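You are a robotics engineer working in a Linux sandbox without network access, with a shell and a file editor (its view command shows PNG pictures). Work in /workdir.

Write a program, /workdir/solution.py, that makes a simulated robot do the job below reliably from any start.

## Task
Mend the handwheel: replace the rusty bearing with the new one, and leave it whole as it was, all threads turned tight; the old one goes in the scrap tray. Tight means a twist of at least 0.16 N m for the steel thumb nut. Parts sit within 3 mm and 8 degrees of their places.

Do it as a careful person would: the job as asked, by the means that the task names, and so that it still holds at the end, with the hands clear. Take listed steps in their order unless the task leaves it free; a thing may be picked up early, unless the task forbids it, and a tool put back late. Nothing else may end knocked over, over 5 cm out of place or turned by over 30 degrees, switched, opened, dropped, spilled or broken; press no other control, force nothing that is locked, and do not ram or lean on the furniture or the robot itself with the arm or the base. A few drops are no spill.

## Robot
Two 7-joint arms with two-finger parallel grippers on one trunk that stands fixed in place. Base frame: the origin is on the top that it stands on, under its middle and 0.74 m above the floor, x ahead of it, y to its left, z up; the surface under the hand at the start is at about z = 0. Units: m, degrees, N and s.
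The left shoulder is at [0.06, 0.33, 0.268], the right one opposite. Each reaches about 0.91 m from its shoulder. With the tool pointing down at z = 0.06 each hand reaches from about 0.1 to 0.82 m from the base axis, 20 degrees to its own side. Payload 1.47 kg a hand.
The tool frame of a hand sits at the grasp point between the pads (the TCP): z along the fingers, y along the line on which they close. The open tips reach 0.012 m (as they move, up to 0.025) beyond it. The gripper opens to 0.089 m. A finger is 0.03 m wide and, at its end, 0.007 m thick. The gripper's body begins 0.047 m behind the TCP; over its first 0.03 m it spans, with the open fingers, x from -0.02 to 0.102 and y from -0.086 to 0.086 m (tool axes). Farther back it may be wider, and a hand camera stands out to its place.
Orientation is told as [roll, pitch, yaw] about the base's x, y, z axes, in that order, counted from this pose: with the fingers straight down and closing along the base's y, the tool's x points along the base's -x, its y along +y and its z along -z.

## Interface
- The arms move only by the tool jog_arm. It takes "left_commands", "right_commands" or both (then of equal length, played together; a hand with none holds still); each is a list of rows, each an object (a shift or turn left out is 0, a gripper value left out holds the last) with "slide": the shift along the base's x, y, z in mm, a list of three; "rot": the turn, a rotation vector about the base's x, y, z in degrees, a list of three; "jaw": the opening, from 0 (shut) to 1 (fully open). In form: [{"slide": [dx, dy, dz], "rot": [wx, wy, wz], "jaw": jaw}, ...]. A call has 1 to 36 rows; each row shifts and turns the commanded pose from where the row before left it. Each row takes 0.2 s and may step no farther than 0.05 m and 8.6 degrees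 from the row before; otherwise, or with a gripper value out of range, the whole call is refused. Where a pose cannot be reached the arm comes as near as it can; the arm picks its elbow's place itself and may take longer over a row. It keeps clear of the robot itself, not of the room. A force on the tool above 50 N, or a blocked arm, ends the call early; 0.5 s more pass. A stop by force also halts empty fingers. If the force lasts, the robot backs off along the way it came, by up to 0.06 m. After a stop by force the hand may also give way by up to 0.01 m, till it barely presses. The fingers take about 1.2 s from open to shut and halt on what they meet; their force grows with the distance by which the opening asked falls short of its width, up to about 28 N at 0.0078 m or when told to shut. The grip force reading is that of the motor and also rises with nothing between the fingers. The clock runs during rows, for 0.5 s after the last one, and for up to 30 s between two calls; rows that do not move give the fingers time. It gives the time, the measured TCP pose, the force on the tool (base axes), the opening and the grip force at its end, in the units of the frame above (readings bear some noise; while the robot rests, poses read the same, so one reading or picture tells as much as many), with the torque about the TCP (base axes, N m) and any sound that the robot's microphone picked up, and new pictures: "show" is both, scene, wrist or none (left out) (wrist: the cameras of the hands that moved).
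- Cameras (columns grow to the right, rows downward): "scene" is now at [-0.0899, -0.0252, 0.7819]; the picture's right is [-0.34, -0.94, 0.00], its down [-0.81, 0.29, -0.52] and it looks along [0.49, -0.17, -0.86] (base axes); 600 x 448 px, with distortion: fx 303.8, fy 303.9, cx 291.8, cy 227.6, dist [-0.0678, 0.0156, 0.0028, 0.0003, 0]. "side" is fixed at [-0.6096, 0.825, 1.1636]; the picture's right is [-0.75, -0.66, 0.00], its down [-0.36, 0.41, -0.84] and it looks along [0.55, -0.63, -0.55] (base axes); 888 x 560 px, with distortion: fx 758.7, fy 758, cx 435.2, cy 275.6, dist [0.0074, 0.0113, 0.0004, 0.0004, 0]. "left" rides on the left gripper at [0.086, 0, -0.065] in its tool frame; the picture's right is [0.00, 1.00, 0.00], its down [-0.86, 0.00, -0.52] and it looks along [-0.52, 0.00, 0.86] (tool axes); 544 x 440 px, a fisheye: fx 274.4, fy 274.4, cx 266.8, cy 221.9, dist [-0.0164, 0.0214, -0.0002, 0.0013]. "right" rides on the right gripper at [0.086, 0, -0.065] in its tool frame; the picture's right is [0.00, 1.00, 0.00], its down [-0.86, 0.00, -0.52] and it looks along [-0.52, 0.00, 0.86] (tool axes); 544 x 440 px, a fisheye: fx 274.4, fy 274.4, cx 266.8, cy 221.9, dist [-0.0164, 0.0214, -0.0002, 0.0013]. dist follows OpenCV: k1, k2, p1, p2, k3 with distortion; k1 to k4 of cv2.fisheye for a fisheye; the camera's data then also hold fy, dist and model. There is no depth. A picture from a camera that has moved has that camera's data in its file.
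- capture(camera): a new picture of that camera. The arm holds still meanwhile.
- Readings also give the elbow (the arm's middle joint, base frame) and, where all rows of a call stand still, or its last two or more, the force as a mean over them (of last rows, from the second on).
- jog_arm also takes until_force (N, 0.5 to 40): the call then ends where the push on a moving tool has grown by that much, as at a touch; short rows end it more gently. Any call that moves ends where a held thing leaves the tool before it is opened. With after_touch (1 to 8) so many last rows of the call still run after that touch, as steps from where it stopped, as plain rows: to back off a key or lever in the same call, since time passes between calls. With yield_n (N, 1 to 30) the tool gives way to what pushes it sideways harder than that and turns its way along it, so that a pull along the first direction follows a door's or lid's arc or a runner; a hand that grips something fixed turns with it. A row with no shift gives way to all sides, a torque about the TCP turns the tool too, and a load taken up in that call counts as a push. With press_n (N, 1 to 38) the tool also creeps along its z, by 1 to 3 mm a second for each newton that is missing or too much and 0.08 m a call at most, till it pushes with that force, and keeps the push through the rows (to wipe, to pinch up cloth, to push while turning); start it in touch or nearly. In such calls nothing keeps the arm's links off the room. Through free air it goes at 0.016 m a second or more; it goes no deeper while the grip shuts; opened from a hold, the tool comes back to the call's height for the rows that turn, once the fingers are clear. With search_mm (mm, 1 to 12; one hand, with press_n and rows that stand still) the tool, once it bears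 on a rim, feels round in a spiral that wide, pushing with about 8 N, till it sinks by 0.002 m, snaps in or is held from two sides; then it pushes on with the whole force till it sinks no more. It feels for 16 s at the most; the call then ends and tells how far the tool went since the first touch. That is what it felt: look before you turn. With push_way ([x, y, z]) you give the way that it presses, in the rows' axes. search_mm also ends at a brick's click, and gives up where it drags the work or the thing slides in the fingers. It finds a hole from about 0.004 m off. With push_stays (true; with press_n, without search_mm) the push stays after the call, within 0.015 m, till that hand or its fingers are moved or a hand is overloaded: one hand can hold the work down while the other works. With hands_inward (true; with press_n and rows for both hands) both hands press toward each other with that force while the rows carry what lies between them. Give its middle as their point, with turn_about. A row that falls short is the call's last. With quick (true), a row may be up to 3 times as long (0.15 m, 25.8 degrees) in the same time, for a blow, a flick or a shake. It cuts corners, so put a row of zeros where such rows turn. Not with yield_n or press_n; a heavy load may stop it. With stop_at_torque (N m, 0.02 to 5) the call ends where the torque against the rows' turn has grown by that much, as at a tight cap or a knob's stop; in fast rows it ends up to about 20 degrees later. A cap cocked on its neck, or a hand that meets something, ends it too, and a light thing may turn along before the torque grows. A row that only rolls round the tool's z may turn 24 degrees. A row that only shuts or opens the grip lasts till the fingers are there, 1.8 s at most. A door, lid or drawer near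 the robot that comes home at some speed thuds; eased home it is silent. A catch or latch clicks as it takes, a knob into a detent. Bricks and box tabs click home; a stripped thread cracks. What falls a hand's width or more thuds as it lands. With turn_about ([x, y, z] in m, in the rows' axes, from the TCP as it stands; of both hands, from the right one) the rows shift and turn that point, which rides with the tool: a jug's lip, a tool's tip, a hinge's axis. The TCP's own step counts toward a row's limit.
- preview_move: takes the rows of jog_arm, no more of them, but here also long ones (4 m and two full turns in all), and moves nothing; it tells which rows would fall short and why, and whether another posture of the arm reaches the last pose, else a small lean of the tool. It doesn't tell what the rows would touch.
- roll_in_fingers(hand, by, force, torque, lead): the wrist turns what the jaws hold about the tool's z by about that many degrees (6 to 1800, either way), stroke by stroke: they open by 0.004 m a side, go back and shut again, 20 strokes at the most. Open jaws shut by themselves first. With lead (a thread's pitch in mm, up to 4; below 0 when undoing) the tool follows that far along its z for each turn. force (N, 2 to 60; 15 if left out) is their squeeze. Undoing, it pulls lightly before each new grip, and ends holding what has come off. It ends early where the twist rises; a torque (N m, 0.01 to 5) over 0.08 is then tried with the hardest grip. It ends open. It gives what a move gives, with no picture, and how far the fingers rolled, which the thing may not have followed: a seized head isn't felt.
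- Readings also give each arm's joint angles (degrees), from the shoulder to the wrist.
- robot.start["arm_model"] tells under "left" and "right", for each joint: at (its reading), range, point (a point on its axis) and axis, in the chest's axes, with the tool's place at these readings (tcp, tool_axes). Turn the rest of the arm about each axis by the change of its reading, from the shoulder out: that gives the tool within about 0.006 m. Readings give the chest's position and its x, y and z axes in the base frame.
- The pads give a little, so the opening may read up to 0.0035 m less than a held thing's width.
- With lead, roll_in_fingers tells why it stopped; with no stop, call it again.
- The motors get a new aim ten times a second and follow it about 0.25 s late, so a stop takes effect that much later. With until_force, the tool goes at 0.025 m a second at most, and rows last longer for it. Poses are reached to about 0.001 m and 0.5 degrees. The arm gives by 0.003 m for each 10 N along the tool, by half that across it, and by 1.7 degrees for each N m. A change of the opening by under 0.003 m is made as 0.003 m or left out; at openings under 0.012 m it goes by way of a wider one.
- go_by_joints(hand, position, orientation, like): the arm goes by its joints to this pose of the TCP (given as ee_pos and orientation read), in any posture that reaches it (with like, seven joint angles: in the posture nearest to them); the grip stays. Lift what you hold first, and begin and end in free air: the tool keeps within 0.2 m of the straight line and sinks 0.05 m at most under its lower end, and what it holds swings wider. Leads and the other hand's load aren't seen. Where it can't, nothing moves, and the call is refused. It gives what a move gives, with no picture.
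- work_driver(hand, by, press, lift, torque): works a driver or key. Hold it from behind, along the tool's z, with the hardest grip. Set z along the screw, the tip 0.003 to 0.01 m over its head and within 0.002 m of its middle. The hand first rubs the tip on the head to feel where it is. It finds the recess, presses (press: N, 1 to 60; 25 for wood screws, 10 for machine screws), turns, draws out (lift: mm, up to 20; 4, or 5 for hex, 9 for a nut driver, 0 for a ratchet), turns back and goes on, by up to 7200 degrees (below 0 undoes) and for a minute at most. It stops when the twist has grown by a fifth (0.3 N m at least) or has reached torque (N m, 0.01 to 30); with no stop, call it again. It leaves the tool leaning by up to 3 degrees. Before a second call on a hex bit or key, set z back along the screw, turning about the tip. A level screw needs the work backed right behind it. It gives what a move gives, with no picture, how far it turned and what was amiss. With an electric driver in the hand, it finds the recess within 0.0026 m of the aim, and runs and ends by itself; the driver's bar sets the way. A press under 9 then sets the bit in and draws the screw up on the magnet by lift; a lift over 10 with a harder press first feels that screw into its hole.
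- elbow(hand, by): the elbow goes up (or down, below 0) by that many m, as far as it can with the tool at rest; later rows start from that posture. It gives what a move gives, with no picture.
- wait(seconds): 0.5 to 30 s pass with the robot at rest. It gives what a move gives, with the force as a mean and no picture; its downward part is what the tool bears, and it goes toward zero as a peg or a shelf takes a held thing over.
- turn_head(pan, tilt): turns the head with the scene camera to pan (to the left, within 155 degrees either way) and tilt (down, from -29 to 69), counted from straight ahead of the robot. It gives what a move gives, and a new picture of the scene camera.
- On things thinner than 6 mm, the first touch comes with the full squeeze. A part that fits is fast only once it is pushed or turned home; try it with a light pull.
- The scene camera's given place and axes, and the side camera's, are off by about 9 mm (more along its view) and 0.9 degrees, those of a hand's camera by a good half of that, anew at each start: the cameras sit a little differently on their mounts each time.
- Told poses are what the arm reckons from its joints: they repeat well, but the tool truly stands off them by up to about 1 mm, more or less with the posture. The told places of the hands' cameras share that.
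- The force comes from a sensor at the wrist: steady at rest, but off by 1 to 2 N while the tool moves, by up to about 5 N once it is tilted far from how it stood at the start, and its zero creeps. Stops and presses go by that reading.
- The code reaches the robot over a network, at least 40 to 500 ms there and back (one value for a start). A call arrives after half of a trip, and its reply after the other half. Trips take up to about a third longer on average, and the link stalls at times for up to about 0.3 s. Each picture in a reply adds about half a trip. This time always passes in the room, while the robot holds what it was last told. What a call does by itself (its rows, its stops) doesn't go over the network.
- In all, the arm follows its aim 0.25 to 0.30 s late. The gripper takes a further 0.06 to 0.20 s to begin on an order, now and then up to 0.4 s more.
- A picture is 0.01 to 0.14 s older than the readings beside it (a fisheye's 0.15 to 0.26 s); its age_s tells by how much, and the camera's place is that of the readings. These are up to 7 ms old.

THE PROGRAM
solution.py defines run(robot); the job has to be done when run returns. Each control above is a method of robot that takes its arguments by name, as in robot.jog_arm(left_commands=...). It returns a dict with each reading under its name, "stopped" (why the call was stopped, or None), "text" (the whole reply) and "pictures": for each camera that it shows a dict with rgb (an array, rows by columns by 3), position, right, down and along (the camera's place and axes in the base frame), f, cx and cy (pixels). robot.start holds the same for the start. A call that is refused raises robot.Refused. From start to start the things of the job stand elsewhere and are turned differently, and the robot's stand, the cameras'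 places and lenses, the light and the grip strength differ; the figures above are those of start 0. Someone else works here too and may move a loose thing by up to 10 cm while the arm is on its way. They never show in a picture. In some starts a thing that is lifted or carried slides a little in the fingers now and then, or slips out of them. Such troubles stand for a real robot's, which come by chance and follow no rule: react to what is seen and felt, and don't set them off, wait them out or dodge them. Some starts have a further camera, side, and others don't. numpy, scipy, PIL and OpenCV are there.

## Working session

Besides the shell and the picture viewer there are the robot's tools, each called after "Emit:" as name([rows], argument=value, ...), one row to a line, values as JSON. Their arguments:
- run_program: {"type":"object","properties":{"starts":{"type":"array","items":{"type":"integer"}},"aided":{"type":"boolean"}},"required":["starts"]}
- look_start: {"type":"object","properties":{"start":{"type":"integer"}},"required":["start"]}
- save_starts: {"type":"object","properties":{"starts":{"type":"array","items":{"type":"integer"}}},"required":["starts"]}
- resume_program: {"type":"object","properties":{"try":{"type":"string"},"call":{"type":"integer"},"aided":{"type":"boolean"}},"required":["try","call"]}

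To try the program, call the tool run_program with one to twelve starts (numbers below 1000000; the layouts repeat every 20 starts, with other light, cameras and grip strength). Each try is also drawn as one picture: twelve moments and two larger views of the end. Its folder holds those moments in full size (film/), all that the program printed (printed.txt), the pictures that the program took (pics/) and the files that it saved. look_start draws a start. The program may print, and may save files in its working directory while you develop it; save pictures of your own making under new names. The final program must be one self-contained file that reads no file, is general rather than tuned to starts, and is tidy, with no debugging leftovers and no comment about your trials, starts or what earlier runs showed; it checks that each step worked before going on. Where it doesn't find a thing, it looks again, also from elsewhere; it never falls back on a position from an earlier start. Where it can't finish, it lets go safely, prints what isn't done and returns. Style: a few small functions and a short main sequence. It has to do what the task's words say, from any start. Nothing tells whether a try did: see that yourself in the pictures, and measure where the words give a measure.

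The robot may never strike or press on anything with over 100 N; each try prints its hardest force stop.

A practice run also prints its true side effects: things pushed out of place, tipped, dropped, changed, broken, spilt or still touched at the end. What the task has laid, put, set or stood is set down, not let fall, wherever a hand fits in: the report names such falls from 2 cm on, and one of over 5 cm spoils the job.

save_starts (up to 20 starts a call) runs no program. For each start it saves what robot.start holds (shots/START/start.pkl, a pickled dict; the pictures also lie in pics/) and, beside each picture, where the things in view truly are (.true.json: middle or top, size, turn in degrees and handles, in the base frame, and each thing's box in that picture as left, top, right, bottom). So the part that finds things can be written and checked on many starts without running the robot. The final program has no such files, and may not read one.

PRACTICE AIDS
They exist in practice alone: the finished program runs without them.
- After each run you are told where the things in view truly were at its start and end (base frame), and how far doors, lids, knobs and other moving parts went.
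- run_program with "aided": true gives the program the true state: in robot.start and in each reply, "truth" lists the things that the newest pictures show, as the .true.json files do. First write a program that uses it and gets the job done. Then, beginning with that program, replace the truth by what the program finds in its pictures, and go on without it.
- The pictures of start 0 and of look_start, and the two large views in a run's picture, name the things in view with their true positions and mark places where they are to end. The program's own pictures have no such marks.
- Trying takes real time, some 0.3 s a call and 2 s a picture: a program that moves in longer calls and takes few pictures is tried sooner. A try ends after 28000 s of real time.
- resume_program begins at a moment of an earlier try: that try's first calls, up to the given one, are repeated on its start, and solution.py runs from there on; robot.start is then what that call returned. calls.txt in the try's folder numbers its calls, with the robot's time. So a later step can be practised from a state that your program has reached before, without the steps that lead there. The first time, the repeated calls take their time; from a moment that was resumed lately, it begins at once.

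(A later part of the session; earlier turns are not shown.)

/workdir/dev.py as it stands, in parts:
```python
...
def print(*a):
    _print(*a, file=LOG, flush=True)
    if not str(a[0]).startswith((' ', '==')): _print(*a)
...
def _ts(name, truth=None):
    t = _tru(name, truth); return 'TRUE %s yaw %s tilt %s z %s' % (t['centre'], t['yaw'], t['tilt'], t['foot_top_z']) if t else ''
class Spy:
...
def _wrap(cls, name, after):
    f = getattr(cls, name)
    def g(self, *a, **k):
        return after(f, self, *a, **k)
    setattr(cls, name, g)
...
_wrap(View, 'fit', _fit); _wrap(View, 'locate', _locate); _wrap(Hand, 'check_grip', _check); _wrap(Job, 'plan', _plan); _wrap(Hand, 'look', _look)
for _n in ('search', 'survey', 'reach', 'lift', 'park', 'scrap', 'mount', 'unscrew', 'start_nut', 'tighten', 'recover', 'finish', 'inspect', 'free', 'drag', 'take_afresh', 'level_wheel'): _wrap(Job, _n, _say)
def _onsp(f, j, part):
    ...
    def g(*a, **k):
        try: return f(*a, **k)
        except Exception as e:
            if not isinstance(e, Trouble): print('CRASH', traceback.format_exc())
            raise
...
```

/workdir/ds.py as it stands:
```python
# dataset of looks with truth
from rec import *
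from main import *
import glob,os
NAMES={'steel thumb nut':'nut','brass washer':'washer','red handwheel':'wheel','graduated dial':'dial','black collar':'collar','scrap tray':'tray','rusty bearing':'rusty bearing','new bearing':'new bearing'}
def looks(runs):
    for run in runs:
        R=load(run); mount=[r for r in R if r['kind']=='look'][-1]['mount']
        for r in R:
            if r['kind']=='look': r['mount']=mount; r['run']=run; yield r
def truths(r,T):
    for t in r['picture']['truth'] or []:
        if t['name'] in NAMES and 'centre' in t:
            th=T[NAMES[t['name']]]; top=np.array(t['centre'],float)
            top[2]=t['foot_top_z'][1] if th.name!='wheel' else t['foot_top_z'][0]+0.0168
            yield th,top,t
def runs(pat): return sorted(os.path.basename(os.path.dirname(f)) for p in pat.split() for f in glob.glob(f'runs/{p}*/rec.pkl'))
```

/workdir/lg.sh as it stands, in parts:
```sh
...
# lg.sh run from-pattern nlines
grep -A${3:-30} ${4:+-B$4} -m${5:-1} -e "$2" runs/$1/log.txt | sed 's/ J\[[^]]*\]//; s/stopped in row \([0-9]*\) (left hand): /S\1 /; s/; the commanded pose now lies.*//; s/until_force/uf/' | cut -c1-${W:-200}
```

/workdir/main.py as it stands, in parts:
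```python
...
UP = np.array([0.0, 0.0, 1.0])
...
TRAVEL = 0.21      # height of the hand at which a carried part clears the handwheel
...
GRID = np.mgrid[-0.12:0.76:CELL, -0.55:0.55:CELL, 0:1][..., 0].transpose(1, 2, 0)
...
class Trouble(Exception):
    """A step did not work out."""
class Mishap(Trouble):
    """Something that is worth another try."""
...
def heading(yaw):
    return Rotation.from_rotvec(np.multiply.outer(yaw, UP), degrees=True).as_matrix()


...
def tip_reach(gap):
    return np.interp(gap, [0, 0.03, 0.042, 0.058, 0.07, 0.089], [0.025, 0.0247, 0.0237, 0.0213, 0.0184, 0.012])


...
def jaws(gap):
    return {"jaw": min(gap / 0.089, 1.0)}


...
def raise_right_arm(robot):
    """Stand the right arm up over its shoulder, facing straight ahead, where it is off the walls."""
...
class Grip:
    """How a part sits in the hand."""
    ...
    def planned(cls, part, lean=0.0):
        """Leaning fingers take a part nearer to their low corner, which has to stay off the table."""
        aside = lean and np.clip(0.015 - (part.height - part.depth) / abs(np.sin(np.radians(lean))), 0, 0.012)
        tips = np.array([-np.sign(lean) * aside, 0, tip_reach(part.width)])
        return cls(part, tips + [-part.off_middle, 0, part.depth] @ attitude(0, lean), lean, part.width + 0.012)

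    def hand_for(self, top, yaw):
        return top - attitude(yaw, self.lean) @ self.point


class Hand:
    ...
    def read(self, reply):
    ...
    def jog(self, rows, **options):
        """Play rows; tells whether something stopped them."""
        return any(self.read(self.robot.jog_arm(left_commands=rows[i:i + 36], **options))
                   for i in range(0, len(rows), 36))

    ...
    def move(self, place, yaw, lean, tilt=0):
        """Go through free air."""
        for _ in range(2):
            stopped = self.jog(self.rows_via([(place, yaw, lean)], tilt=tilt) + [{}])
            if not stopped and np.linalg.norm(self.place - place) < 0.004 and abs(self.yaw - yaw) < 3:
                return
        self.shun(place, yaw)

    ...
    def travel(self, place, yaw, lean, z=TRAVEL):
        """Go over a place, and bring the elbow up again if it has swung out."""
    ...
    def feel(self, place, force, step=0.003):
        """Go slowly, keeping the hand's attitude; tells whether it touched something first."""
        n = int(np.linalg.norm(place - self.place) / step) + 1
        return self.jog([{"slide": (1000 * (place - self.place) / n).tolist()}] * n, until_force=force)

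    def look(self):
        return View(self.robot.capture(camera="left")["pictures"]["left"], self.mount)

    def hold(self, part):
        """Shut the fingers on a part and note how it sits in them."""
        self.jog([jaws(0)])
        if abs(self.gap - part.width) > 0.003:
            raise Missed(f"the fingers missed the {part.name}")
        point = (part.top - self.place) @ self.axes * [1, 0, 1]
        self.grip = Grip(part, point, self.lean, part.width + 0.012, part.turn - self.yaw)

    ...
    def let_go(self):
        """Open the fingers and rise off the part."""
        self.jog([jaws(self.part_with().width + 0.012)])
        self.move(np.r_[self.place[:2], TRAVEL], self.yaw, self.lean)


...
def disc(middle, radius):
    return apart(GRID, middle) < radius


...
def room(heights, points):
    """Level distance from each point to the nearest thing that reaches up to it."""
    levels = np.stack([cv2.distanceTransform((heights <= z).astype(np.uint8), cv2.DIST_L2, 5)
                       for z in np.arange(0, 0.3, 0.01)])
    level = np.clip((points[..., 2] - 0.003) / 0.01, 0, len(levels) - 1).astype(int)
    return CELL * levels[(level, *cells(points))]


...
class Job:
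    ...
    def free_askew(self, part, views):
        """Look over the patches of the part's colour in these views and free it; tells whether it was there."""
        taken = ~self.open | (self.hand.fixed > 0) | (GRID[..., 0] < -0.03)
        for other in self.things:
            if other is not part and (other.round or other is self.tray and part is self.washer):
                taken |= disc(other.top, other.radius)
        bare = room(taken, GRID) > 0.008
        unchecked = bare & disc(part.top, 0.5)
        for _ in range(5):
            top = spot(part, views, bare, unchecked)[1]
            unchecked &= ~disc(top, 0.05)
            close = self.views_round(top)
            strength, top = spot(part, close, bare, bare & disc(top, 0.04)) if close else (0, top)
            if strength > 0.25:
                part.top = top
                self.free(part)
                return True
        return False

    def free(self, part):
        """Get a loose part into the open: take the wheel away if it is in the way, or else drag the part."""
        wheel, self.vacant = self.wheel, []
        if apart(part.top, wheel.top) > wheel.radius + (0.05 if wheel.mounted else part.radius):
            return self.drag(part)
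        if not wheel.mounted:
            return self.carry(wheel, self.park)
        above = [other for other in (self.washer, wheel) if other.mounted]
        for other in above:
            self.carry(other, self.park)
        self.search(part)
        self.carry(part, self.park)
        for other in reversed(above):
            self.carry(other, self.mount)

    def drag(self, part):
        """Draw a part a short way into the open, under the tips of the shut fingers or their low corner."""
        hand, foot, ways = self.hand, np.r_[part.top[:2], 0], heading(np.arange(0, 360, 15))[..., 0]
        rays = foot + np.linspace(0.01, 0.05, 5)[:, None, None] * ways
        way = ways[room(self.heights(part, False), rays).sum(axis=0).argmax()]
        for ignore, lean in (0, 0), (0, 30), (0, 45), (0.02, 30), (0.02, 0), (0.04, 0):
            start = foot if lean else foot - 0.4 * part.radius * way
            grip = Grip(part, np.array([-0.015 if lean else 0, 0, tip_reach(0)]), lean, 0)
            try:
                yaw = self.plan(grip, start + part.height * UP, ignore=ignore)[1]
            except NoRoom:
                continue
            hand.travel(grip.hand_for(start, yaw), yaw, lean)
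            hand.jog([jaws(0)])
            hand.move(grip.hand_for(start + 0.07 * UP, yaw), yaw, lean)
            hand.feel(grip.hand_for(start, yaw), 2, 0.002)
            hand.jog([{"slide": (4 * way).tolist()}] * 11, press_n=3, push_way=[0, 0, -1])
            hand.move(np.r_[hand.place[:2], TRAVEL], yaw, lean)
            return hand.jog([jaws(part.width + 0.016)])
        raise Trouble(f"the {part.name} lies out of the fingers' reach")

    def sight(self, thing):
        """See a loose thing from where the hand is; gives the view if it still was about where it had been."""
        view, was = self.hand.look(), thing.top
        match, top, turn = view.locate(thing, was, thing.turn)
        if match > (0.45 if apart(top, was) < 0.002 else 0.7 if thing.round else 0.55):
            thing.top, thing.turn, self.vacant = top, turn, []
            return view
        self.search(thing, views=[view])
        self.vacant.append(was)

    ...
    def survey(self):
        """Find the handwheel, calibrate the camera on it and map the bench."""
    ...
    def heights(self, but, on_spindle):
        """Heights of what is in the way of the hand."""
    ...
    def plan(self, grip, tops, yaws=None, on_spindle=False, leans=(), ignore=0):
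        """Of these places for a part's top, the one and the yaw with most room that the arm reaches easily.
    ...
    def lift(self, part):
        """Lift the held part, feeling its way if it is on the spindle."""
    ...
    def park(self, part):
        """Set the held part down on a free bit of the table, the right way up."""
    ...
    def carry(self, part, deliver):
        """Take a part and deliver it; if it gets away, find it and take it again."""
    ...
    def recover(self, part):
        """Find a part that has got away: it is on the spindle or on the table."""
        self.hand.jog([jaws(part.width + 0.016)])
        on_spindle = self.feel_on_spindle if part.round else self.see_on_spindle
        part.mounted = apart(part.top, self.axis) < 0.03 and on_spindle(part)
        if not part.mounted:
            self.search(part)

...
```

```bash
cd /workdir && grep "LOCATE collar" runs/034_start35/log.txt | tail -42 | cut -c1-200 | head -24; cat t18.py; python3 t18.py 034_start35 245 248 260 281 >/dev/null; grep "TOUCH\|press_n=3" runs/034_start35/log.txt | tail -16 | cut -c1-130
```

```text
 LOCATE collar #213 [ 0.2799 -0.0099  0.012 ] -> [ 0.2802 -0.01    0.012 ] -66.4 m1.00 TRUE [0.279, -0.01, 0.006] yaw -161.0 tilt 0 z [0.0, 0.012]
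 LOCATE collar #215 [ 0.2802 -0.01    0.012 ] -> [ 0.2738 -0.0191  0.012 ] -66.4 m0.00 TRUE [0.33, 0.042, 0.006] yaw -159.0 tilt 0 z [0.0, 0.012]
 LOCATE collar #215 [0.1775 0.02   0.012 ] -> [0.1671 0.0082 0.012 ] -66.4 m0.30 TRUE [0.33, 0.042, 0.006] yaw -159.0 tilt 0 z [0.0, 0.012]
 LOCATE collar #219 [-0.115   0.1625  0.012 ] -> [-0.1069  0.1714  0.012 ] -66.4 m-0.12 TRUE [0.346, 0.058, 0.006] yaw -162.0 tilt 0 z [0.0, 0.012]
 LOCATE collar #222 [0.0025 0.065  0.012 ] -> [0.0092 0.0599 0.012 ] -66.4 m0.26 
 LOCATE collar #225 [0.3475 0.06   0.012 ] -> [0.347  0.0603 0.012 ] -66.4 m0.93 TRUE [0.346, 0.058, 0.006] yaw -162.0 tilt 0 z [0.0, 0.012]
 LOCATE collar #230 [0.347  0.0603 0.012 ] -> [0.3476 0.0585 0.012 ] -66.4 m1.00 TRUE [0.346, 0.058, 0.006] yaw -162.0 tilt 0 z [0.0, 0.012]
 LOCATE collar #232 [0.3476 0.0585 0.012 ] -> [0.3474 0.0582 0.012 ] -66.4 m1.00 TRUE [0.346, 0.058, 0.006] yaw -162.0 tilt 0 z [0.0, 0.012]
 LOCATE collar #242 [0.2925 0.12   0.012 ] -> [0.2879 0.1206 0.012 ] -66.4 m0.58 TRUE [0.289, 0.118, 0.014] yaw -140.0 tilt 41 z [-0.004, 0.032]
 LOCATE collar #245 [0.0075 0.1475 0.012 ] -> [0.0086 0.1477 0.012 ] -66.4 m0.23 
 LOCATE collar #248 [0.2925 0.12   0.012 ] -> [0.2899 0.1183 0.012 ] -66.4 m0.61 TRUE [0.289, 0.118, 0.014] yaw -140.0 tilt 41 z [-0.004, 0.032]
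 LOCATE collar #251 [0.0025 0.065  0.012 ] -> [0.0084 0.0603 0.012 ] -66.4 m0.30 TRUE [0.289, 0.118, 0.014] yaw -140.0 tilt 41 z [-0.004, 0.032]
 LOCATE collar #254 [0.035  0.0675 0.012 ] -> [0.0371 0.0671 0.012 ] -66.4 m0.40 TRUE [0.289, 0.118, 0.014] yaw -140.0 tilt 41 z [-0.004, 0.032]
 LOCATE collar #257 [-0.015   0.0575  0.012 ] -> [-0.019   0.0584  0.012 ] -66.4 m0.27 TRUE [0.289, 0.118, 0.014] yaw -140.0 tilt 41 z [-0.004, 0.032]
 LOCATE collar #260 [0.2925 0.115  0.012 ] -> [0.289  0.1151 0.012 ] -66.4 m0.67 TRUE [0.289, 0.118, 0.014] yaw -140.0 tilt 41 z [-0.004, 0.032]
 LOCATE collar #281 [0.2925 0.12   0.012 ] -> [0.2915 0.1177 0.012 ] -66.4 m0.72 TRUE [0.29, 0.118, 0.014] yaw -141.0 tilt 38 z [-0.004, 0.031]
 LOCATE collar #302 [0.2925 0.1175 0.012 ] -> [0.2833 0.1162 0.012 ] -66.4 m0.22 TRUE [0.29, 0.118, 0.014] yaw -141.0 tilt 38 z [-0.004, 0.031]
 LOCATE collar #305 [0.2925 0.12   0.012 ] -> [0.289  0.1202 0.012 ] -66.4 m0.63 TRUE [0.29, 0.118, 0.014] yaw -141.0 tilt 38 z [-0.004, 0.031]
 LOCATE collar #308 [-0.12   0.13   0.012] -> [-0.125  0.143  0.012] -66.4 m0.25 
 LOCATE collar #311 [0.0025 0.065  0.012 ] -> [0.0099 0.0605 0.012 ] -66.4 m0.22 TRUE [0.29, 0.118, 0.014] yaw -141.0 tilt 38 z [-0.004, 0.031]
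 LOCATE collar #314 [0.035  0.0675 0.012 ] -> [0.0384 0.0656 0.012 ] -66.4 m0.34 TRUE [0.29, 0.118, 0.014] yaw -141.0 tilt 38 z [-0.004, 0.031]
 LOCATE collar #317 [0.295 0.115 0.012] -> [0.2945 0.1158 0.012 ] -66.4 m0.69 TRUE [0.29, 0.118, 0.014] yaw -141.0 tilt 38 z [-0.004, 0.031]
 LOCATE collar #338 [0.2925 0.12   0.012 ] -> [0.2907 0.1178 0.012 ] -66.4 m0.66 TRUE [0.289, 0.117, 0.014] yaw -139.0 tilt 39 z [-0.004, 0.032]
 LOCATE collar #359 [0.2925 0.1175 0.012 ] -> [0.291  0.1173 0.012 ] -66.4 m0.70 TRUE [0.289, 0.117, 0.014] yaw -139.0 tilt 39 z [-0.004, 0.032]
from ds import *
import sys
R=load(sys.argv[1]); ims=[]
for n in map(int,sys.argv[2:]):
    r=pic(R,n); ims.append(r['picture']['rgb'])
tile(ims,min(3,len(ims)))
  #272 422s jog36 until_force=2 p[0.2891, 0.1148, 0.0565] o[0.0, 30.0, -103.3] F[0.2, -1.2, 0.1] M[0.07, 0.05, 0.05] g0.0000 J[17,
  #273 425s jog11 press_n=3 p[0.3329, 0.1158, 0.0444] o[0.0, 30.0, -103.3] F[0.3, 0.1, -0.2] M[0.0, 0.07, 0.02] g0.0000 J[16, 14, 
  #293 461s jog36 until_force=2 p[0.2917, 0.1181, 0.0573] o[-0.1, 30.0, -102.7] F[0.4, -0.3, 0.0] M[0.04, 0.07, 0.02] g0.0000 J[30
  #294 464s jog11 press_n=3 p[0.3353, 0.1186, 0.0453] o[-0.1, 30.0, -102.7] F[-0.1, -0.3, 0.0] M[0.04, 0.03, 0.0] g0.0000 J[28, 12
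  #329 515s jog35 until_force=2 p[0.2949, 0.116, 0.0439] o[-0.2, 29.9, -102.7] F[0.2, -0.4, 0.4] M[0.02, 0.0, -0.01] g0.0000 J[32,
  #330 518s jog11 press_n=3 p[0.3383, 0.1159, 0.0329] o[-0.3, 29.9, -102.7] F[0.0, -0.1, 0.6] M[-0.02, 0.05, 0.01] g0.0000 J[30, 1
  #350 552s jog36 until_force=2 p[0.2913, 0.1179, 0.0768] o[-0.2, 29.9, -102.6] F[0.4, -0.8, 0.3] M[0.05, 0.06, 0.02] g0.0000 J[39
  #351 555s jog11 press_n=3 p[0.3337, 0.1074, 0.0656] o[-0.1, 30.0, -102.6] F[0.1, -0.2, 0.2] M[0.02, 0.06, 0.01] g0.0000 J[37, 9,
  #371 592s jog36 until_force=2 p[0.2918, 0.117, 0.0527] o[-0.1, 30.0, -102.6] F[0.3, -0.3, 0.3] M[0.02, -0.01, 0.0] g0.0000 J[23,
  #372 595s jog11 press_n=3 p[0.3346, 0.1065, 0.0418] o[-0.1, 30.0, -102.6] F[-0.5, -0.6, 0.1] M[0.08, -0.02, -0.01] g0.0000 J[22,
  #418 657s jog35 until_force=2 p[0.2919, 0.1163, 0.0522] o[0.1, 30.2, -102.6] F[0.2, 0.2, -0.1] M[0.0, -0.02, -0.02] g0.0000 J[49
  #419 660s jog11 press_n=3 p[0.3363, 0.1171, 0.0405] o[0.1, 30.2, -102.6] F[-0.6, -0.2, -0.2] M[0.04, -0.04, -0.03] g0.0000 J[46,
  #439 697s jog35 until_force=2 p[0.2918, 0.1173, 0.0526] o[0.1, 30.1, -102.5] F[0.4, 0.0, 0.0] M[0.02, -0.01, -0.02] g0.0000 J[41
  #440 700s jog11 press_n=3 p[0.3358, 0.1171, 0.0403] o[0.1, 30.1, -102.6] F[-0.9, 0.1, 0.0] M[0.01, -0.07, -0.06] g0.0000 J[39, 1
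  #460 737s jog35 until_force=2 p[0.2914, 0.1174, 0.0547] o[-0.1, 30.0, -102.8] F[0.5, -0.3, -0.6] M[0.04, -0.02, -0.03] g0.0000 J
  #461 740s jog11 press_n=3 p[0.3337, 0.1072, 0.0422] o[0.0, 30.0, -102.7] F[-0.8, -0.1, -0.5] M[0.06, -0.06, -0.06] g0.0000 J[36,
```

View /workdir/v/a.png

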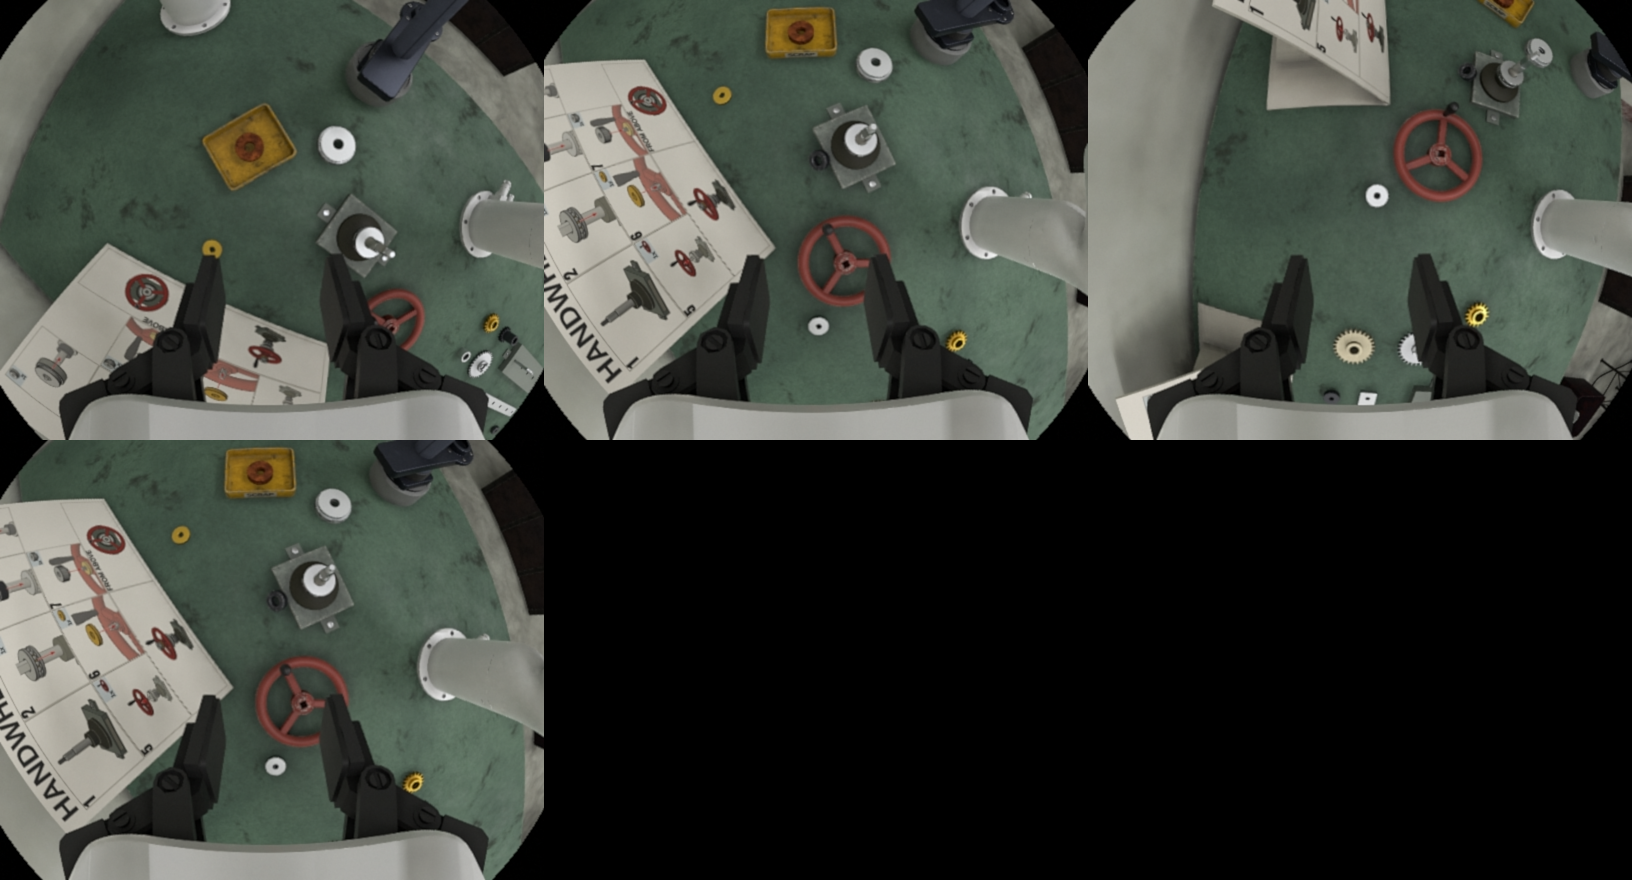

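```bash
cd /workdir && cat > p35.py <<'EOF'
s=open('main.py').read()
def rep(a,b):
    global s
    assert s.count(a)==1,(s.count(a),a)
    s=s.replace(a,b)
rep('''            return self.drag(part)
''','''            ways = heading(np.arange(0, 360, 15))[..., 0]
            rays = part.top * [1, 1, 0] + np.linspace(0.01, 0.05, 5)[:, None, None] * ways
            way = ways[room(self.heights(part, False), rays).sum(axis=0).argmax()]
            return self.pinch(part, way) or self.drag(part, way)
''')
a=s.index("    def drag(self, part):"); b=s.index("    def sight(self, thing):")
s=s[:a]+'''    def touch_down(self, grip, foot, yaws=None, ignore=0):
        """Lower the finger tips over a place till they meet something; tells whether there was room for that."""
        hand = self.hand
        try:
            yaw = self.plan(grip, foot + 0.005 * UP, yaws, ignore=ignore)[1]
        except NoRoom:
            return False
        hand.travel(grip.hand_for(foot, yaw), yaw, grip.lean)
        hand.jog([jaws(grip.gap)])
        hand.move(grip.hand_for(foot + 0.06 * UP, yaw), yaw, grip.lean)
        hand.feel(grip.hand_for(foot, yaw), 3, 0.002)
        return True

    def pinch(self, part, way):
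        """Draw a part a short way between the edges of the fingers; tells whether they got hold of it."""
        hand, start, gap = self.hand, np.r_[part.top[:2], 0.002] + 0.008 * way, part.width + 0.016
        yaws = np.degrees(np.arctan2(way[1], way[0])) + np.array([0, 15, 165, 180, 195, 345])
        if not any(self.touch_down(Grip(part, tip_reach(gap) * UP, lean, gap), start, yaws, 0.02) for lean in (0, -20, 30)):
            return False
        hand.jog([jaws(0)])
        held = abs(hand.gap - part.width) < 0.003
        if held:
            hand.feel(hand.place + 0.045 * way + 0.003 * UP, 8)
        hand.jog([jaws(gap)])
        hand.move(np.r_[hand.place[:2], TRAVEL], hand.yaw, hand.lean)
        return held

    def drag(self, part, way):
        """Draw a part a short way under the tips of the shut fingers, or under their low corner."""
        hand, start = self.hand, np.r_[part.top[:2], 0] - 0.3 * part.radius * way
        for ignore, lean in product((0, 0.02), (0, 30, 45)):
            if self.touch_down(Grip(part, np.array([-0.015 if lean else 0, 0, tip_reach(0)]), lean, 0), start, None, ignore):
                hand.jog([{"slide": (1.5 * way).tolist()}] * 30, press_n=4, push_way=[0, 0, -1])
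                return hand.move(np.r_[hand.place[:2], TRAVEL], hand.yaw, lean)
        raise Trouble(f"the {part.name} lies out of the fingers' reach")

'''+s[b:]
rep('''            if strength > 0.25:
                part.top = top
                self.free(part)
''','''            if strength > 0.25:
                part.top = top
                self.free(part)
                self.hand.jog([jaws(part.width + 0.016)])
''')
open('main.py','w').write(s)
EOF
python3 p35.py && python3 -c "import main" && sed -i "s/'free', 'drag', 'take_afresh', 'level_wheel')/'free', 'drag', 'pinch', 'take_afresh', 'level_wheel')/" dev.py
cat > test_askew.py <<'EOF'


# ======== test: put parts down askew and fetch them again
_wrap(Job, 'turn_over', _say)
def _put(job, part, how, rng):
    hand = job.hand
    if how == 'edge':
        job.carry(part, job.park); g = Grip.planned(part, -45); yaw = job.plan(g, part.top)[1]
        hand.jog([jaws(part.width + 0.02)]); hand.travel(g.hand_for(part.top, yaw), yaw, -45); hand.move(g.hand_for(part.top + 0.03 * UP, yaw), yaw, -45)
        hand.feel(g.hand_for(part.top, yaw), 4); hand.hold(part); job.lift(part)
        top, yaw = job.plan(Grip.planned(part, 45), GRID[::8, ::8][(disc(job.axis, 0.25) & (GRID[..., 0] > 0.2) & ~disc(job.tray.top, 0.1))[::8, ::8]] + 0.02 * UP)
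        hand.travel(top, yaw, 45); hand.move(np.r_[top[:2], 0.08], yaw, 45); hand.feel(np.r_[top[:2], 0.01], 2, 0.002)
    else:
        job.carry(part, lambda part: None)
        base, r = {'plate': (job.axis, 0.044), 'onplate': (job.axis, 0.032), 'tray': (job.tray.top, 0.05), 'rim': (job.wheel.top, 0.068), 'spoke': (job.wheel.top, 0.04)}[how]
        for _ in range(20):
            a = 90 * rng.integers(4) + {'tray': job.tray.turn, 'plate': 0, 'onplate': 45}.get(how, job.wheel.turn + 40)
            rr = r + (0.005 if how == 'tray' and (a - job.tray.turn) % 180 < 1 else -0.005 * (how == 'tray')) + rng.uniform(0.2, 1.1) * part.radius * (how != 'spoke')
            p = np.r_[base[:2], 0] + heading(a)[:, 0] * rr + heading(a)[:, 1] * rng.uniform(-0.03, 0.03) * (how in ('plate', 'tray'))
            try: top, yaw = job.plan(hand.grip, p + 0.06 * UP); break
            except NoRoom: pass
        else: raise Trouble('no setup')
        hand.travel(hand.grip.hand_for(top, yaw), yaw, hand.grip.lean); hand.move(hand.grip.hand_for(top + 0.02 * UP, yaw), yaw, hand.grip.lean)
        hand.feel(hand.grip.hand_for(top - 0.05 * UP, yaw), 2, 0.003)
    hand.let_go(); hand.look(); print('PUT', part.name, how, _ts(part.name))
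def _run(robot):
    job = Job(robot); raise_right_arm(robot); job.survey()
    for part in job.nut, job.washer, job.wheel: job.carry(part, job.park)
    rng = np.random.default_rng(int(abs(robot.start['pictures']['left']['position'][0]) * 1e5) + int(abs(job.new.top[1]) * 1e5))
    if rng.random() < 0.6:
        for part in job.dial, job.collar: job.carry(part, job.park)
    parts = [p for p in (job.nut, job.washer, job.collar, job.new) if not p.mounted]
    for _ in range(5):
        how, part = str(rng.choice(HOWS)), parts[rng.integers(len(parts))]
        try:
            _put(job, part, how, rng)
        except Trouble as t:
            print('setup failed', how, part.name, t)
            if job.hand.grip: job.park(part)
            else: job.recover(part)
            continue
        try:
            state = [0]
            def pick(p, f=job.pick):
                if not state[0]: state[0] = 1; raise Mishap('TEST')
                return f(p)
            job.pick = pick; job.carry(part, job.park); del job.pick
            job.hand.look(); print('FETCHED', _ts(part.name))
        except Trouble as t:
            print('FAILED', t, _ts(part.name)); return
HOWS = ['plate', 'plate', 'plate', 'onplate', 'tray', 'edge']
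EOF
cat main.py dev.py test_askew.py > solution.py; cat ask.sh
```

```text
#!/bin/bash
awk '/== park collar/{p=1} p' runs/$1/log.txt | grep -v '^  #' | grep -v "GRIP\|PLAN\|^== \(lift\|park\|recover\|search\)" | sed 's/ yaw [-0-9.]*//g; s/ z \[[^]]*\]//g; s/new bearing/NB/; s/  */ /g; s/\[[^]]*\] ->//' | awk '!/LOCATE/ || ($0 ~ /m0\.(6[5-9]|[7-9])|m1\./)' | cut -c1-130
```

Emit:
run_program(starts=[35,62,41,43,47,49], aided=true)

```text
start 35: the program ran to its end; ended at 1043 s after 693 calls; force stops 0; side effects: none; picture: runs/035_start35/film.png
truly, at the start (base frame, m): new bearing middle [0.339, 0.042, 0.007], turned 160.0 degrees; graduated dial middle [0.232, 0.12, 0.086], turned -90.0 degrees; red handwheel middle [0.232, 0.12, 0.13], turned -90.0 degrees; brass washer middle [0.232, 0.12, 0.125], turned -90.0 degrees; steel thumb nut middle [0.232, 0.12, 0.136], turned -90.0 degrees; rusty bearing middle [0.232, 0.12, 0.057], turned -90.0 degrees; scrap tray top [0.22, -0.091, 0.004], turned -24.0 degrees; handwheel leaflet middle [0.538, 0.019, 0.133], turned -79.0 degrees; scrap tray middle [0.22, -0.091, 0.012], turned 156.0 degrees
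truly, at the end (base frame, m): new bearing middle [0.339, 0.042, 0.007], turned 160.0 degrees; graduated dial middle [0.232, 0.12, 0.086], turned -90.0 degrees; red handwheel middle [0.3, 0.269, 0.034], turned -29.0 degrees; brass washer middle [0.279, -0.009, 0.003], turned 14.0 degrees; steel thumb nut middle [0.377, 0.103, 0.015], turned 105.0 degrees; rusty bearing middle [0.232, 0.12, 0.057], turned -90.0 degrees; scrap tray top [0.22, -0.091, 0.004], turned -24.0 degrees; handwheel leaflet middle [0.538, 0.019, 0.133], turned -79.0 degrees; scrap tray middle [0.22, -0.091, 0.012], turned 156.0 degrees
PUT washer plate TRUE [0.171, 0.101, 0.003] yaw -51.0 tilt 0 z [0.0, 0.005]
Trying again: TEST.
Trying again: the hand finds no room round the washer.
FETCHED TRUE [0.279, -0.009, 0.003] yaw 14.0 tilt 0 z [0.0, 0.005]
PUT nut edge TRUE [0.367, 0.13, 0.015] yaw -21.0 tilt 90 z [-0.004, 0.035]
Trying again: TEST.
FAILED the nut is nowhere to be seen TRUE [0.352, 0.144, 0.016] yaw 159.0 tilt 90 z [-0.005, 0.037]

start 62: the program ran to its end; ended at 520 s after 314 calls; force stops 0; side effects: none; picture: runs/035_start62/film.png
truly, at the start (base frame, m): new bearing middle [0.364, -0.016, 0.007], turned 108.0 degrees; graduated dial middle [0.282, 0.07, 0.086], turned -90.0 degrees; red handwheel middle [0.282, 0.07, 0.13], turned -90.0 degrees; brass washer middle [0.282, 0.07, 0.125], turned -90.0 degrees; steel thumb nut middle [0.282, 0.07, 0.136], turned -90.0 degrees; rusty bearing middle [0.282, 0.07, 0.057], turned -90.0 degrees; scrap tray top [0.452, -0.12, 0.004], turned 90.0 degrees; handwheel leaflet middle [0.548, 0.182, 0.133], turned -89.0 degrees; scrap tray middle [0.452, -0.12, 0.012], turned -90.0 degrees; short spacer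 middle [0.332, 0.445, 0.012], turned -90.0 degrees; brass gear middle [0.242, 0.46, 0.012], turned -90.0 degrees
truly, at the end (base frame, m): new bearing middle [0.364, -0.016, 0.007], turned 108.0 degrees; graduated dial middle [0.282, 0.07, 0.086], turned -90.0 degrees; red handwheel middle [0.321, 0.269, 0.034], turned 47.0 degrees; brass washer middle [0.32, 0.03, 0.031], turned 106.0 degrees; steel thumb nut middle [0.28, -0.11, 0.009], turned -176.0 degrees; rusty bearing middle [0.282, 0.07, 0.057], turned -90.0 degrees; scrap tray top [0.452, -0.12, 0.004], turned 90.0 degrees; handwheel leaflet middle [0.548, 0.182, 0.133], turned -89.0 degrees; short spacer middle [0.332, 0.445, 0.012], turned -90.0 degrees; brass gear middle [0.242, 0.46, 0.012], turned -90.0 degrees; steel gear middle [0.327, 0.535, 0.012], turned -90.0 degrees; black gear middle [0.237, 0.545, 0.021], turned -90.0 degrees; cream gear middle [0.437, 0.55, 0.009], turned -90.0 degrees
PUT washer onplate TRUE [0.318, 0.033, 0.019] yaw 142.0 tilt 0 z [0.016, 0.021]
Trying again: TEST.
Trying again: the hand finds no room round the washer.
FAILED the washer is nowhere to be seen TRUE [0.32, 0.03, 0.031] yaw 106.0 tilt 90 z [0.009, 0.052]

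start 41: the program ran to its end; ended at 737 s after 541 calls; force stops 2, the hardest at 50 N; side effects: none; picture: runs/035_start41/film.png
truly, at the start (base frame, m): new bearing middle [0.222, -0.288, 0.007], turned -160.0 degrees; graduated dial middle [0.232, -0.08, 0.086], turned -90.0 degrees; red handwheel middle [0.232, -0.08, 0.13], turned -90.0 degrees; brass washer middle [0.232, -0.08, 0.125], turned -90.0 degrees; steel thumb nut middle [0.232, -0.08, 0.136], turned -90.0 degrees; rusty bearing middle [0.232, -0.08, 0.057], turned -90.0 degrees; scrap tray top [0.402, -0.27, 0.004], turned 90.0 degrees; handwheel leaflet middle [0.583, -0.143, 0.133], turned -93.0 degrees; scrap tray middle [0.402, -0.27, 0.012], turned -90.0 degrees
truly, at the end (base frame, m): new bearing middle [0.222, -0.288, 0.007], turned -160.0 degrees; black collar middle [0.3, -0.171, 0.006], turned -86.0 degrees; graduated dial middle [0.36, -0.01, 0.01], turned -52.0 degrees; red handwheel middle [0.2, 0.109, 0.034], turned 141.0 degrees; brass washer middle [0.38, -0.111, 0.003], turned 38.0 degrees; steel thumb nut middle [0.344, 0.099, 0.015], turned -52.0 degrees; rusty bearing middle [0.232, -0.08, 0.057], turned -90.0 degrees; scrap tray top [0.402, -0.27, 0.004], turned 90.0 degrees; scrap tray middle [0.402, -0.27, 0.012], turned -90.0 degrees
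Trying again: the dial slipped out of the fingers.
PUT washer plate TRUE [0.165, -0.045, 0.003] yaw 60.0 tilt 180 z [0.0, 0.005]
Trying again: TEST.
Trying again: the hand did not get to [ 0.168 -0.049  0.066].
Trying again: the hand did not get to [ 0.167 -0.047  0.066].
FETCHED TRUE [0.38, -0.111, 0.003] yaw 38.0 tilt 180 z [0.0, 0.005]
Trying again: the nut slipped out of the fingers.
PUT nut edge TRUE [0.344, 0.099, 0.015] yaw -52.0 tilt 90 z [-0.004, 0.035]
Trying again: TEST.
FAILED the nut is nowhere to be seen TRUE [0.344, 0.099, 0.015] yaw -52.0 tilt 90 z [-0.004, 0.035]

start 43: the program ran to its end; ended at 1018 s after 653 calls; force stops 0; side effects: none; picture: runs/035_start43/film.png
truly, at the start (base frame, m): new bearing middle [0.267, 0.02, 0.007], turned -111.0 degrees; graduated dial middle [0.232, 0.12, 0.086], turned -90.0 degrees; red handwheel middle [0.232, 0.12, 0.13], turned -90.0 degrees; brass washer middle [0.232, 0.12, 0.125], turned -90.0 degrees; steel thumb nut middle [0.232, 0.12, 0.136], turned -90.0 degrees; rusty bearing middle [0.232, 0.12, 0.057], turned -90.0 degrees; scrap tray top [0.171, -0.125, 0.004], turned -2.0 degrees; handwheel leaflet middle [0.473, 0.061, 0.133], turned -95.0 degrees; scrap tray middle [0.171, -0.125, 0.012], turned 178.0 degrees
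truly, at the end (base frame, m): new bearing middle [0.3, 0.01, 0.007], turned 37.0 degrees; black collar middle [0.3, -0.17, 0.006], turned 64.0 degrees; graduated dial middle [0.14, 0.03, 0.01], turned -40.0 degrees; red handwheel middle [0.36, 0.41, 0.034], turned 120.0 degrees; brass washer middle [0.274, -0.071, 0.003], turned -122.0 degrees; steel thumb nut middle [0.22, -0.01, 0.009], turned -166.0 degrees; rusty bearing middle [0.232, 0.12, 0.057], turned -90.0 degrees; scrap tray top [0.171, -0.125, 0.004], turned -2.0 degrees; scrap tray middle [0.171, -0.125, 0.012], turned 178.0 degrees; handwheel leaflet middle [0.473, 0.061, 0.133], turned -95.0 degrees
PUT washer plate TRUE [0.236, 0.186, 0.011] yaw -169.0 tilt 12 z [0.004, 0.017]
Trying again: TEST.
Trying again: the hand finds no room round the washer.
Trying again: the washer slipped out of the fingers.
FETCHED TRUE [0.274, -0.071, 0.003] yaw -122.0 tilt 0 z [0.0, 0.005]
PUT new bearing plate TRUE [0.213, 0.27, 0.007] yaw -160.0 tilt 0 z [0.0, 0.014]
Trying again: TEST.
FETCHED TRUE [0.3, 0.01, 0.007] yaw 37.0 tilt 0 z [0.0, 0.014]
PUT collar tray TRUE [0.104, -0.116, 0.015] yaw -96.0 tilt 59 z [-0.004, 0.034]
Trying again: TEST.
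FETCHED TRUE [0.3, -0.169, 0.006] yaw 146.0 tilt 0 z [0.0, 0.012]
PUT nut plate TRUE [0.257, 0.071, 0.025] yaw -173.0 tilt 0 z [0.016, 0.033]
Trying again: TEST.
Trying again: the hand did not get to [-0.116 -0.163  0.31 ].
Trying again: the hand finds no room round the nut.
Trying again: the hand finds no room round the nut.
FETCHED TRUE [0.22, -0.01, 0.009] yaw -166.0 tilt 0 z [0.0, 0.017]
PUT collar plate TRUE [0.186, 0.035, 0.006] yaw 46.0 tilt 180 z [0.0, 0.012]
Trying again: TEST.
Trying again: the hand did not get to [0.186 0.035 0.026].
FETCHED TRUE [0.3, -0.17, 0.006] yaw 64.0 tilt 180 z [0.0, 0.012]

start 47: the program ran to its end; ended at 1112 s after 785 calls; force stops 3, the hardest at 53 N; side effects: none; picture: runs/035_start47/film.png
truly, at the start (base frame, m): new bearing middle [0.218, -0.161, 0.007], turned -73.0 degrees; graduated dial middle [0.232, 0.12, 0.086], turned -90.0 degrees; red handwheel middle [0.232, 0.12, 0.13], turned -90.0 degrees; brass washer middle [0.232, 0.12, 0.125], turned -90.0 degrees; steel thumb nut middle [0.232, 0.12, 0.136], turned -90.0 degrees; rusty bearing middle [0.232, 0.12, 0.057], turned -90.0 degrees; scrap tray top [0.402, -0.07, 0.004], turned 90.0 degrees; handwheel leaflet middle [0.524, 0.23, 0.133], turned -102.0 degrees; scrap tray middle [0.402, -0.07, 0.012], turned -90.0 degrees
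truly, at the end (base frame, m): new bearing middle [0.221, -0.11, 0.007], turned -109.0 degrees; black collar middle [0.3, 0.031, 0.006], turned -92.0 degrees; graduated dial middle [0.18, 0.01, 0.01], turned -155.0 degrees; red handwheel middle [0.319, 0.291, 0.034], turned -173.0 degrees; brass washer middle [0.161, -0.069, 0.003], turned -94.0 degrees; steel thumb nut middle [0.265, -0.051, 0.009], turned -92.0 degrees; rusty bearing middle [0.232, 0.12, 0.057], turned -90.0 degrees; scrap tray top [0.402, -0.07, 0.004], turned 90.0 degrees; scrap tray middle [0.402, -0.07, 0.012], turned -90.0 degrees; handwheel leaflet middle [0.568, 0.213, 0.133], turned -91.0 degrees
PUT nut plate TRUE [0.254, 0.055, 0.012] yaw -167.0 tilt 36 z [-0.007, 0.031]
Trying again: TEST.
Trying again: the hand finds no room round the nut.
Trying again: the hand did not get to [0.239 0.019 0.029].
FETCHED TRUE [0.281, -0.07, 0.009] yaw -176.0 tilt 0 z [0.0, 0.017]
PUT new bearing onplate TRUE [0.294, 0.161, 0.015] yaw -128.0 tilt 27 z [-0.004, 0.035]
Trying again: TEST.
FETCHED TRUE [0.217, -0.111, 0.007] yaw -136.0 tilt 0 z [0.0, 0.014]
PUT new bearing plate TRUE [0.234, 0.237, 0.007] yaw 90.0 tilt 0 z [0.0, 0.014]
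Trying again: TEST.
FETCHED TRUE [0.22, -0.109, 0.007] yaw 78.0 tilt 0 z [0.0, 0.014]
PUT new bearing plate TRUE [0.159, 0.093, 0.007] yaw 59.0 tilt 0 z [0.0, 0.014]
Trying again: TEST.
Trying again: the hand did not get to [0.169 0.094 0.068].
FETCHED TRUE [0.221, -0.11, 0.007] yaw -109.0 tilt 0 z [0.0, 0.014]
PUT nut plate TRUE [0.214, 0.169, 0.025] yaw -86.0 tilt 0 z [0.016, 0.033]
Trying again: TEST.
Trying again: the hand finds no room round the nut.
Trying again: the hand finds no room round the nut.
Trying again: the hand finds no room round the nut.
Trying again: the hand finds no room round the nut.
Trying again: the hand did not get to [0.2   0.208 0.054].
Trying again: the hand did not get to [0.199 0.207 0.029].
Trying again: the nut lay upside down.
Trying again: the nut slipped out of the fingers.
Trying again: the fingers missed the nut.
FAILED the nut keeps getting away TRUE [0.239, -0.048, 0.19] yaw -96.0 tilt 179 z [0.181, 0.199]

start 49: the program ran to its end; ended at 786 s after 424 calls; force stops 3, the hardest at 50 N; side effects: none; picture: runs/035_start49/film.png
truly, at the start (base frame, m): new bearing middle [0.227, -0.042, 0.007], turned 33.0 degrees; graduated dial middle [0.282, 0.07, 0.086], turned -90.0 degrees; red handwheel middle [0.282, 0.07, 0.13], turned -90.0 degrees; brass washer middle [0.282, 0.07, 0.125], turned -90.0 degrees; steel thumb nut middle [0.282, 0.07, 0.136], turned -90.0 degrees; rusty bearing middle [0.282, 0.07, 0.057], turned -90.0 degrees; scrap tray top [0.353, -0.079, 0.004], turned -118.0 degrees; handwheel leaflet middle [0.567, -0.003, 0.133], turned -87.0 degrees; scrap tray middle [0.353, -0.079, 0.012], turned 62.0 degrees; short spacer middle [0.332, 0.445, 0.012], turned -90.0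 degrees
truly, at the end (base frame, m): new bearing middle [0.227, -0.042, 0.007], turned 33.0 degrees; black collar middle [0.379, 0.15, 0.006], turned 17.0 degrees; graduated dial middle [0.32, -0.23, 0.01], turned -150.0 degrees; red handwheel middle [0.42, 0.35, 0.034], turned 93.0 degrees; brass washer middle [0.404, -0.037, 0.014], turned 18.0 degrees; steel thumb nut middle [0.36, 0.229, 0.009], turned -69.0 degrees; rusty bearing middle [0.282, 0.07, 0.057], turned -90.0 degrees; scrap tray top [0.353, -0.079, 0.004], turned -118.0 degrees; short spacer middle [0.332, 0.445, 0.012], turned -90.0 degrees; cream gear middle [0.437, 0.55, 0.009], turned -90.0 degrees; steel gear middle [0.327, 0.535, 0.012], turned -90.0 degrees; brass gear middle [0.242, 0.46, 0.012], turned -90.0 degrees; black gear middle [0.237, 0.545, 0.021], turned -90.0 degrees; black knurled nut middle [0.457, 0.67, 0.009], turned 90.0 degrees; gearbox leaflet middle [0.63, 0.75, 0.133], turned -90.0 degrees
PUT collar plate TRUE [0.345, 0.089, 0.006] yaw -9.0 tilt 0 z [0.0, 0.012]
Trying again: TEST.
Trying again: the hand did not get to [0.342 0.089 0.069].
Trying again: the hand did not get to [0.342 0.088 0.069].
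FETCHED TRUE [0.379, 0.15, 0.006] yaw 17.0 tilt 0 z [0.0, 0.012]
PUT washer tray TRUE [0.294, -0.152, 0.003] yaw 75.0 tilt 180 z [0.0, 0.005]
Trying again: TEST.
FETCHED TRUE [0.14, -0.01, 0.003] yaw -163.0 tilt 180 z [0.0, 0.005]
PUT washer tray TRUE [0.404, -0.037, 0.014] yaw 18.0 tilt 106 z [-0.004, 0.033]
Trying again: TEST.
FAILED the washer is nowhere to be seen TRUE [0.404, -0.037, 0.014] yaw 18.0 tilt 106 z [-0.004, 0.033]
```

```bash
cd /workdir && for r in 41 47 49; do grep -B4 "did not get to" runs/035_start$r/log.txt | grep -v "^--" | sed 's/ J\[[^]]*\]//; s/stopped in row \([0-9]*\) (left hand): /S\1 /; s/; the commanded pose now lies.*//' | cut -c1-210 | grep -v LOCATE | head -24; echo; done
```

```text
  #222 346s jog5  p[0.17, -0.0465, 0.2104] o[-0.1, 30.1, -14.2] F[0.7, -0.9, -0.1] M[0.08, 0.1, -0.02] g0.0455 
  #224 348s jog6  p[0.1686, -0.0495, 0.0829] o[-0.3, 29.9, -14.1] F[0.3, -0.4, 0.9] M[-0.01, -0.04, -0.02] g0.0455 stops so far: 1, the hardest at 50 N S6 the force on the tool passed its limit at 50 N (the rea
  #225 349s jog2  p[0.173, -0.0523, 0.0752] o[-0.9, 28.1, -14.0] F[3.0, 1.6, 18.8] M[-0.56, -0.85, 0.16] g0.0455 stops so far: 1, the hardest at 50 N
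Trying again: the hand did not get to [ 0.168 -0.049  0.066].
  #238 361s jog5  p[0.1701, -0.0456, 0.2107] o[-0.3, 30.3, -14.0] F[0.2, 0.1, -0.2] M[-0.01, 0.04, 0.01] g0.0455 stops so far: 1, the hardest at 50 N
  #240 363s jog6  p[0.1719, -0.0507, 0.0802] o[-0.3, 29.0, -13.7] F[0.9, 0.9, 1.4] M[-0.12, -0.04, 0.09] g0.0455 stops so far: 2, the hardest at 50 N S6 the force on the tool passed its limit at 50 N (the readi
  #241 364s jog2  p[0.1726, -0.0521, 0.0753] o[-1.2, 28.3, -14.3] F[5.1, -0.7, 16.6] M[-0.38, -0.6, 0.1] g0.0455 stops so far: 2, the hardest at 50 N
Trying again: the hand did not get to [ 0.167 -0.047  0.066].

  #222 359s jog6  p[0.2396, 0.0189, 0.0683] o[0.1, 0.2, 105.1] F[0.3, -0.2, -0.4] M[0.01, 0.04, 0.0] g0.0475 
  #224 360s jog2  p[0.2386, 0.0193, 0.0545] o[0.1, 0.2, 105.2] F[0.4, -0.2, -0.2] M[0.03, 0.04, -0.01] g0.0475 
  #225 362s jog4 until_force=5 p[0.2403, 0.0191, 0.036] o[0.2, 0.2, 105.1] F[0.0, 0.1, 0.2] M[0.01, 0.05, -0.01] g0.0475 S4 TOUCH
Trying again: the hand did not get to [0.239 0.019 0.029].
  #381 555s jog7  p[0.1694, 0.0939, 0.21] o[0.1, 30.0, 8.2] F[0.0, -0.7, -0.7] M[0.05, 0.05, -0.03] g0.0583 
  #383 557s jog6  p[0.1683, 0.0932, 0.0787] o[0.5, 30.5, 7.8] F[0.6, -0.8, -1.3] M[0.06, 0.13, -0.06] g0.0583 stops so far: 1, the hardest at 50 N S6 the force on the tool passed its limit at 50 N (the readings
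  #384 558s jog2  p[0.1695, 0.0919, 0.0762] o[0.2, 28.9, 8.0] F[0.1, -1.2, -1.1] M[0.08, 0.09, -0.07] g0.0583 stops so far: 2, the hardest at 50 N S2 the force on the tool passed its limit at 50 N (the readings
Trying again: the hand did not get to [0.169 0.094 0.068].
  #627 894s jog6  p[0.2004, 0.2054, 0.0699] o[0.3, 0.5, 108.6] F[1.4, -0.9, 2.0] M[-0.12, -0.02, 0.15] g0.0482 stops so far: 2, the hardest at 50 N
  #629 896s jog2  p[0.2073, 0.2019, 0.064] o[-1.7, 3.4, 108.0] F[-8.7, -6.9, 20.4] M[-1.19, -1.2, -0.88] g0.0482 stops so far: 2, the hardest at 50 N
  #630 897s jog2  p[0.2096, 0.2005, 0.066] o[-1.0, 4.5, 108.8] F[-0.6, -0.8, -0.8] M[0.1, -0.06, 0.02] g0.0482 stops so far: 3, the hardest at 53 N S2 the force on the tool passed its limit at 53 N (the reading
Trying again: the hand did not get to [0.2   0.208 0.054].
  #645 916s jog2  p[0.199, 0.2072, 0.0539] o[0.2, 0.1, -176.7] F[-0.4, -0.4, -0.8] M[0.04, -0.08, 0.0] g0.0482 stops so far: 3, the hardest at 53 N
  #646 917s jog4 until_force=5 p[0.1994, 0.2071, 0.0339] o[0.1, 0.1, -176.7] F[0.0, -0.5, -0.4] M[0.06, -0.02, 0.0] g0.0482 stops so far: 3, the hardest at 53 N
  #647 918s jog2 until_force=4 p[0.1999, 0.2066, 0.0318] o[0.2, 0.1, -176.8] F[-0.3, -0.6, 0.1] M[0.07, -0.03, -0.01] g0.0482 stops so far: 3, the hardest at 53 N S2 TOUCH
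Trying again: the hand did not get to [0.199 0.207 0.029].

  #196 385s elb0 by=0.2 p[0.3435, 0.0893, 0.2103] o[0.1, 30.0, -175.1] F[0.4, -0.1, 0.6] M[0.02, 0.11, 0.0] g0.0454 left hand out of reach, approached as far as the arm can: row 1
  #198 387s jog6  p[0.3446, 0.0881, 0.0794] o[0.6, 29.6, -174.7] F[1.9, 0.9, 1.4] M[-0.07, 0.25, -0.04] g0.0454 stops so far: 1, the hardest at 50 N S6 the force on the tool passed its limit at 50 N (the readin
  #199 389s jog2  p[0.3458, 0.0888, 0.0773] o[1.0, 29.4, -174.8] F[0.7, 1.8, 2.4] M[-0.08, 0.24, -0.06] g0.0454 stops so far: 2, the hardest at 50 N S2 the force on the tool passed its limit at 50 N (the readin
Trying again: the hand did not get to [0.342 0.089 0.069].
  #213 412s elb0 by=0.2 p[0.3428, 0.0892, 0.2094] o[0.2, 29.9, -175.2] F[0.6, 0.1, 0.6] M[-0.01, 0.13, -0.02] g0.0454 left hand out of reach, approached as far as the arm can: row 1 stops so far: 2, the hardest
  #215 415s jog6  p[0.3457, 0.0877, 0.0772] o[0.8, 29.3, -174.7] F[-1.7, 2.0, 5.1] M[-0.2, 0.29, -0.16] g0.0454 stops so far: 3, the hardest at 50 N S6 the force on the tool passed its limit at 50 N (the readin
  #216 416s jog2  p[0.3457, 0.0856, 0.0763] o[1.9, 28.7, -175.3] F[-7.2, 9.7, 31.6] M[-0.84, 1.53, -0.64] g0.0454 stops so far: 3, the hardest at 50 N
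Trying again: the hand did not get to [0.342 0.088 0.069].
```

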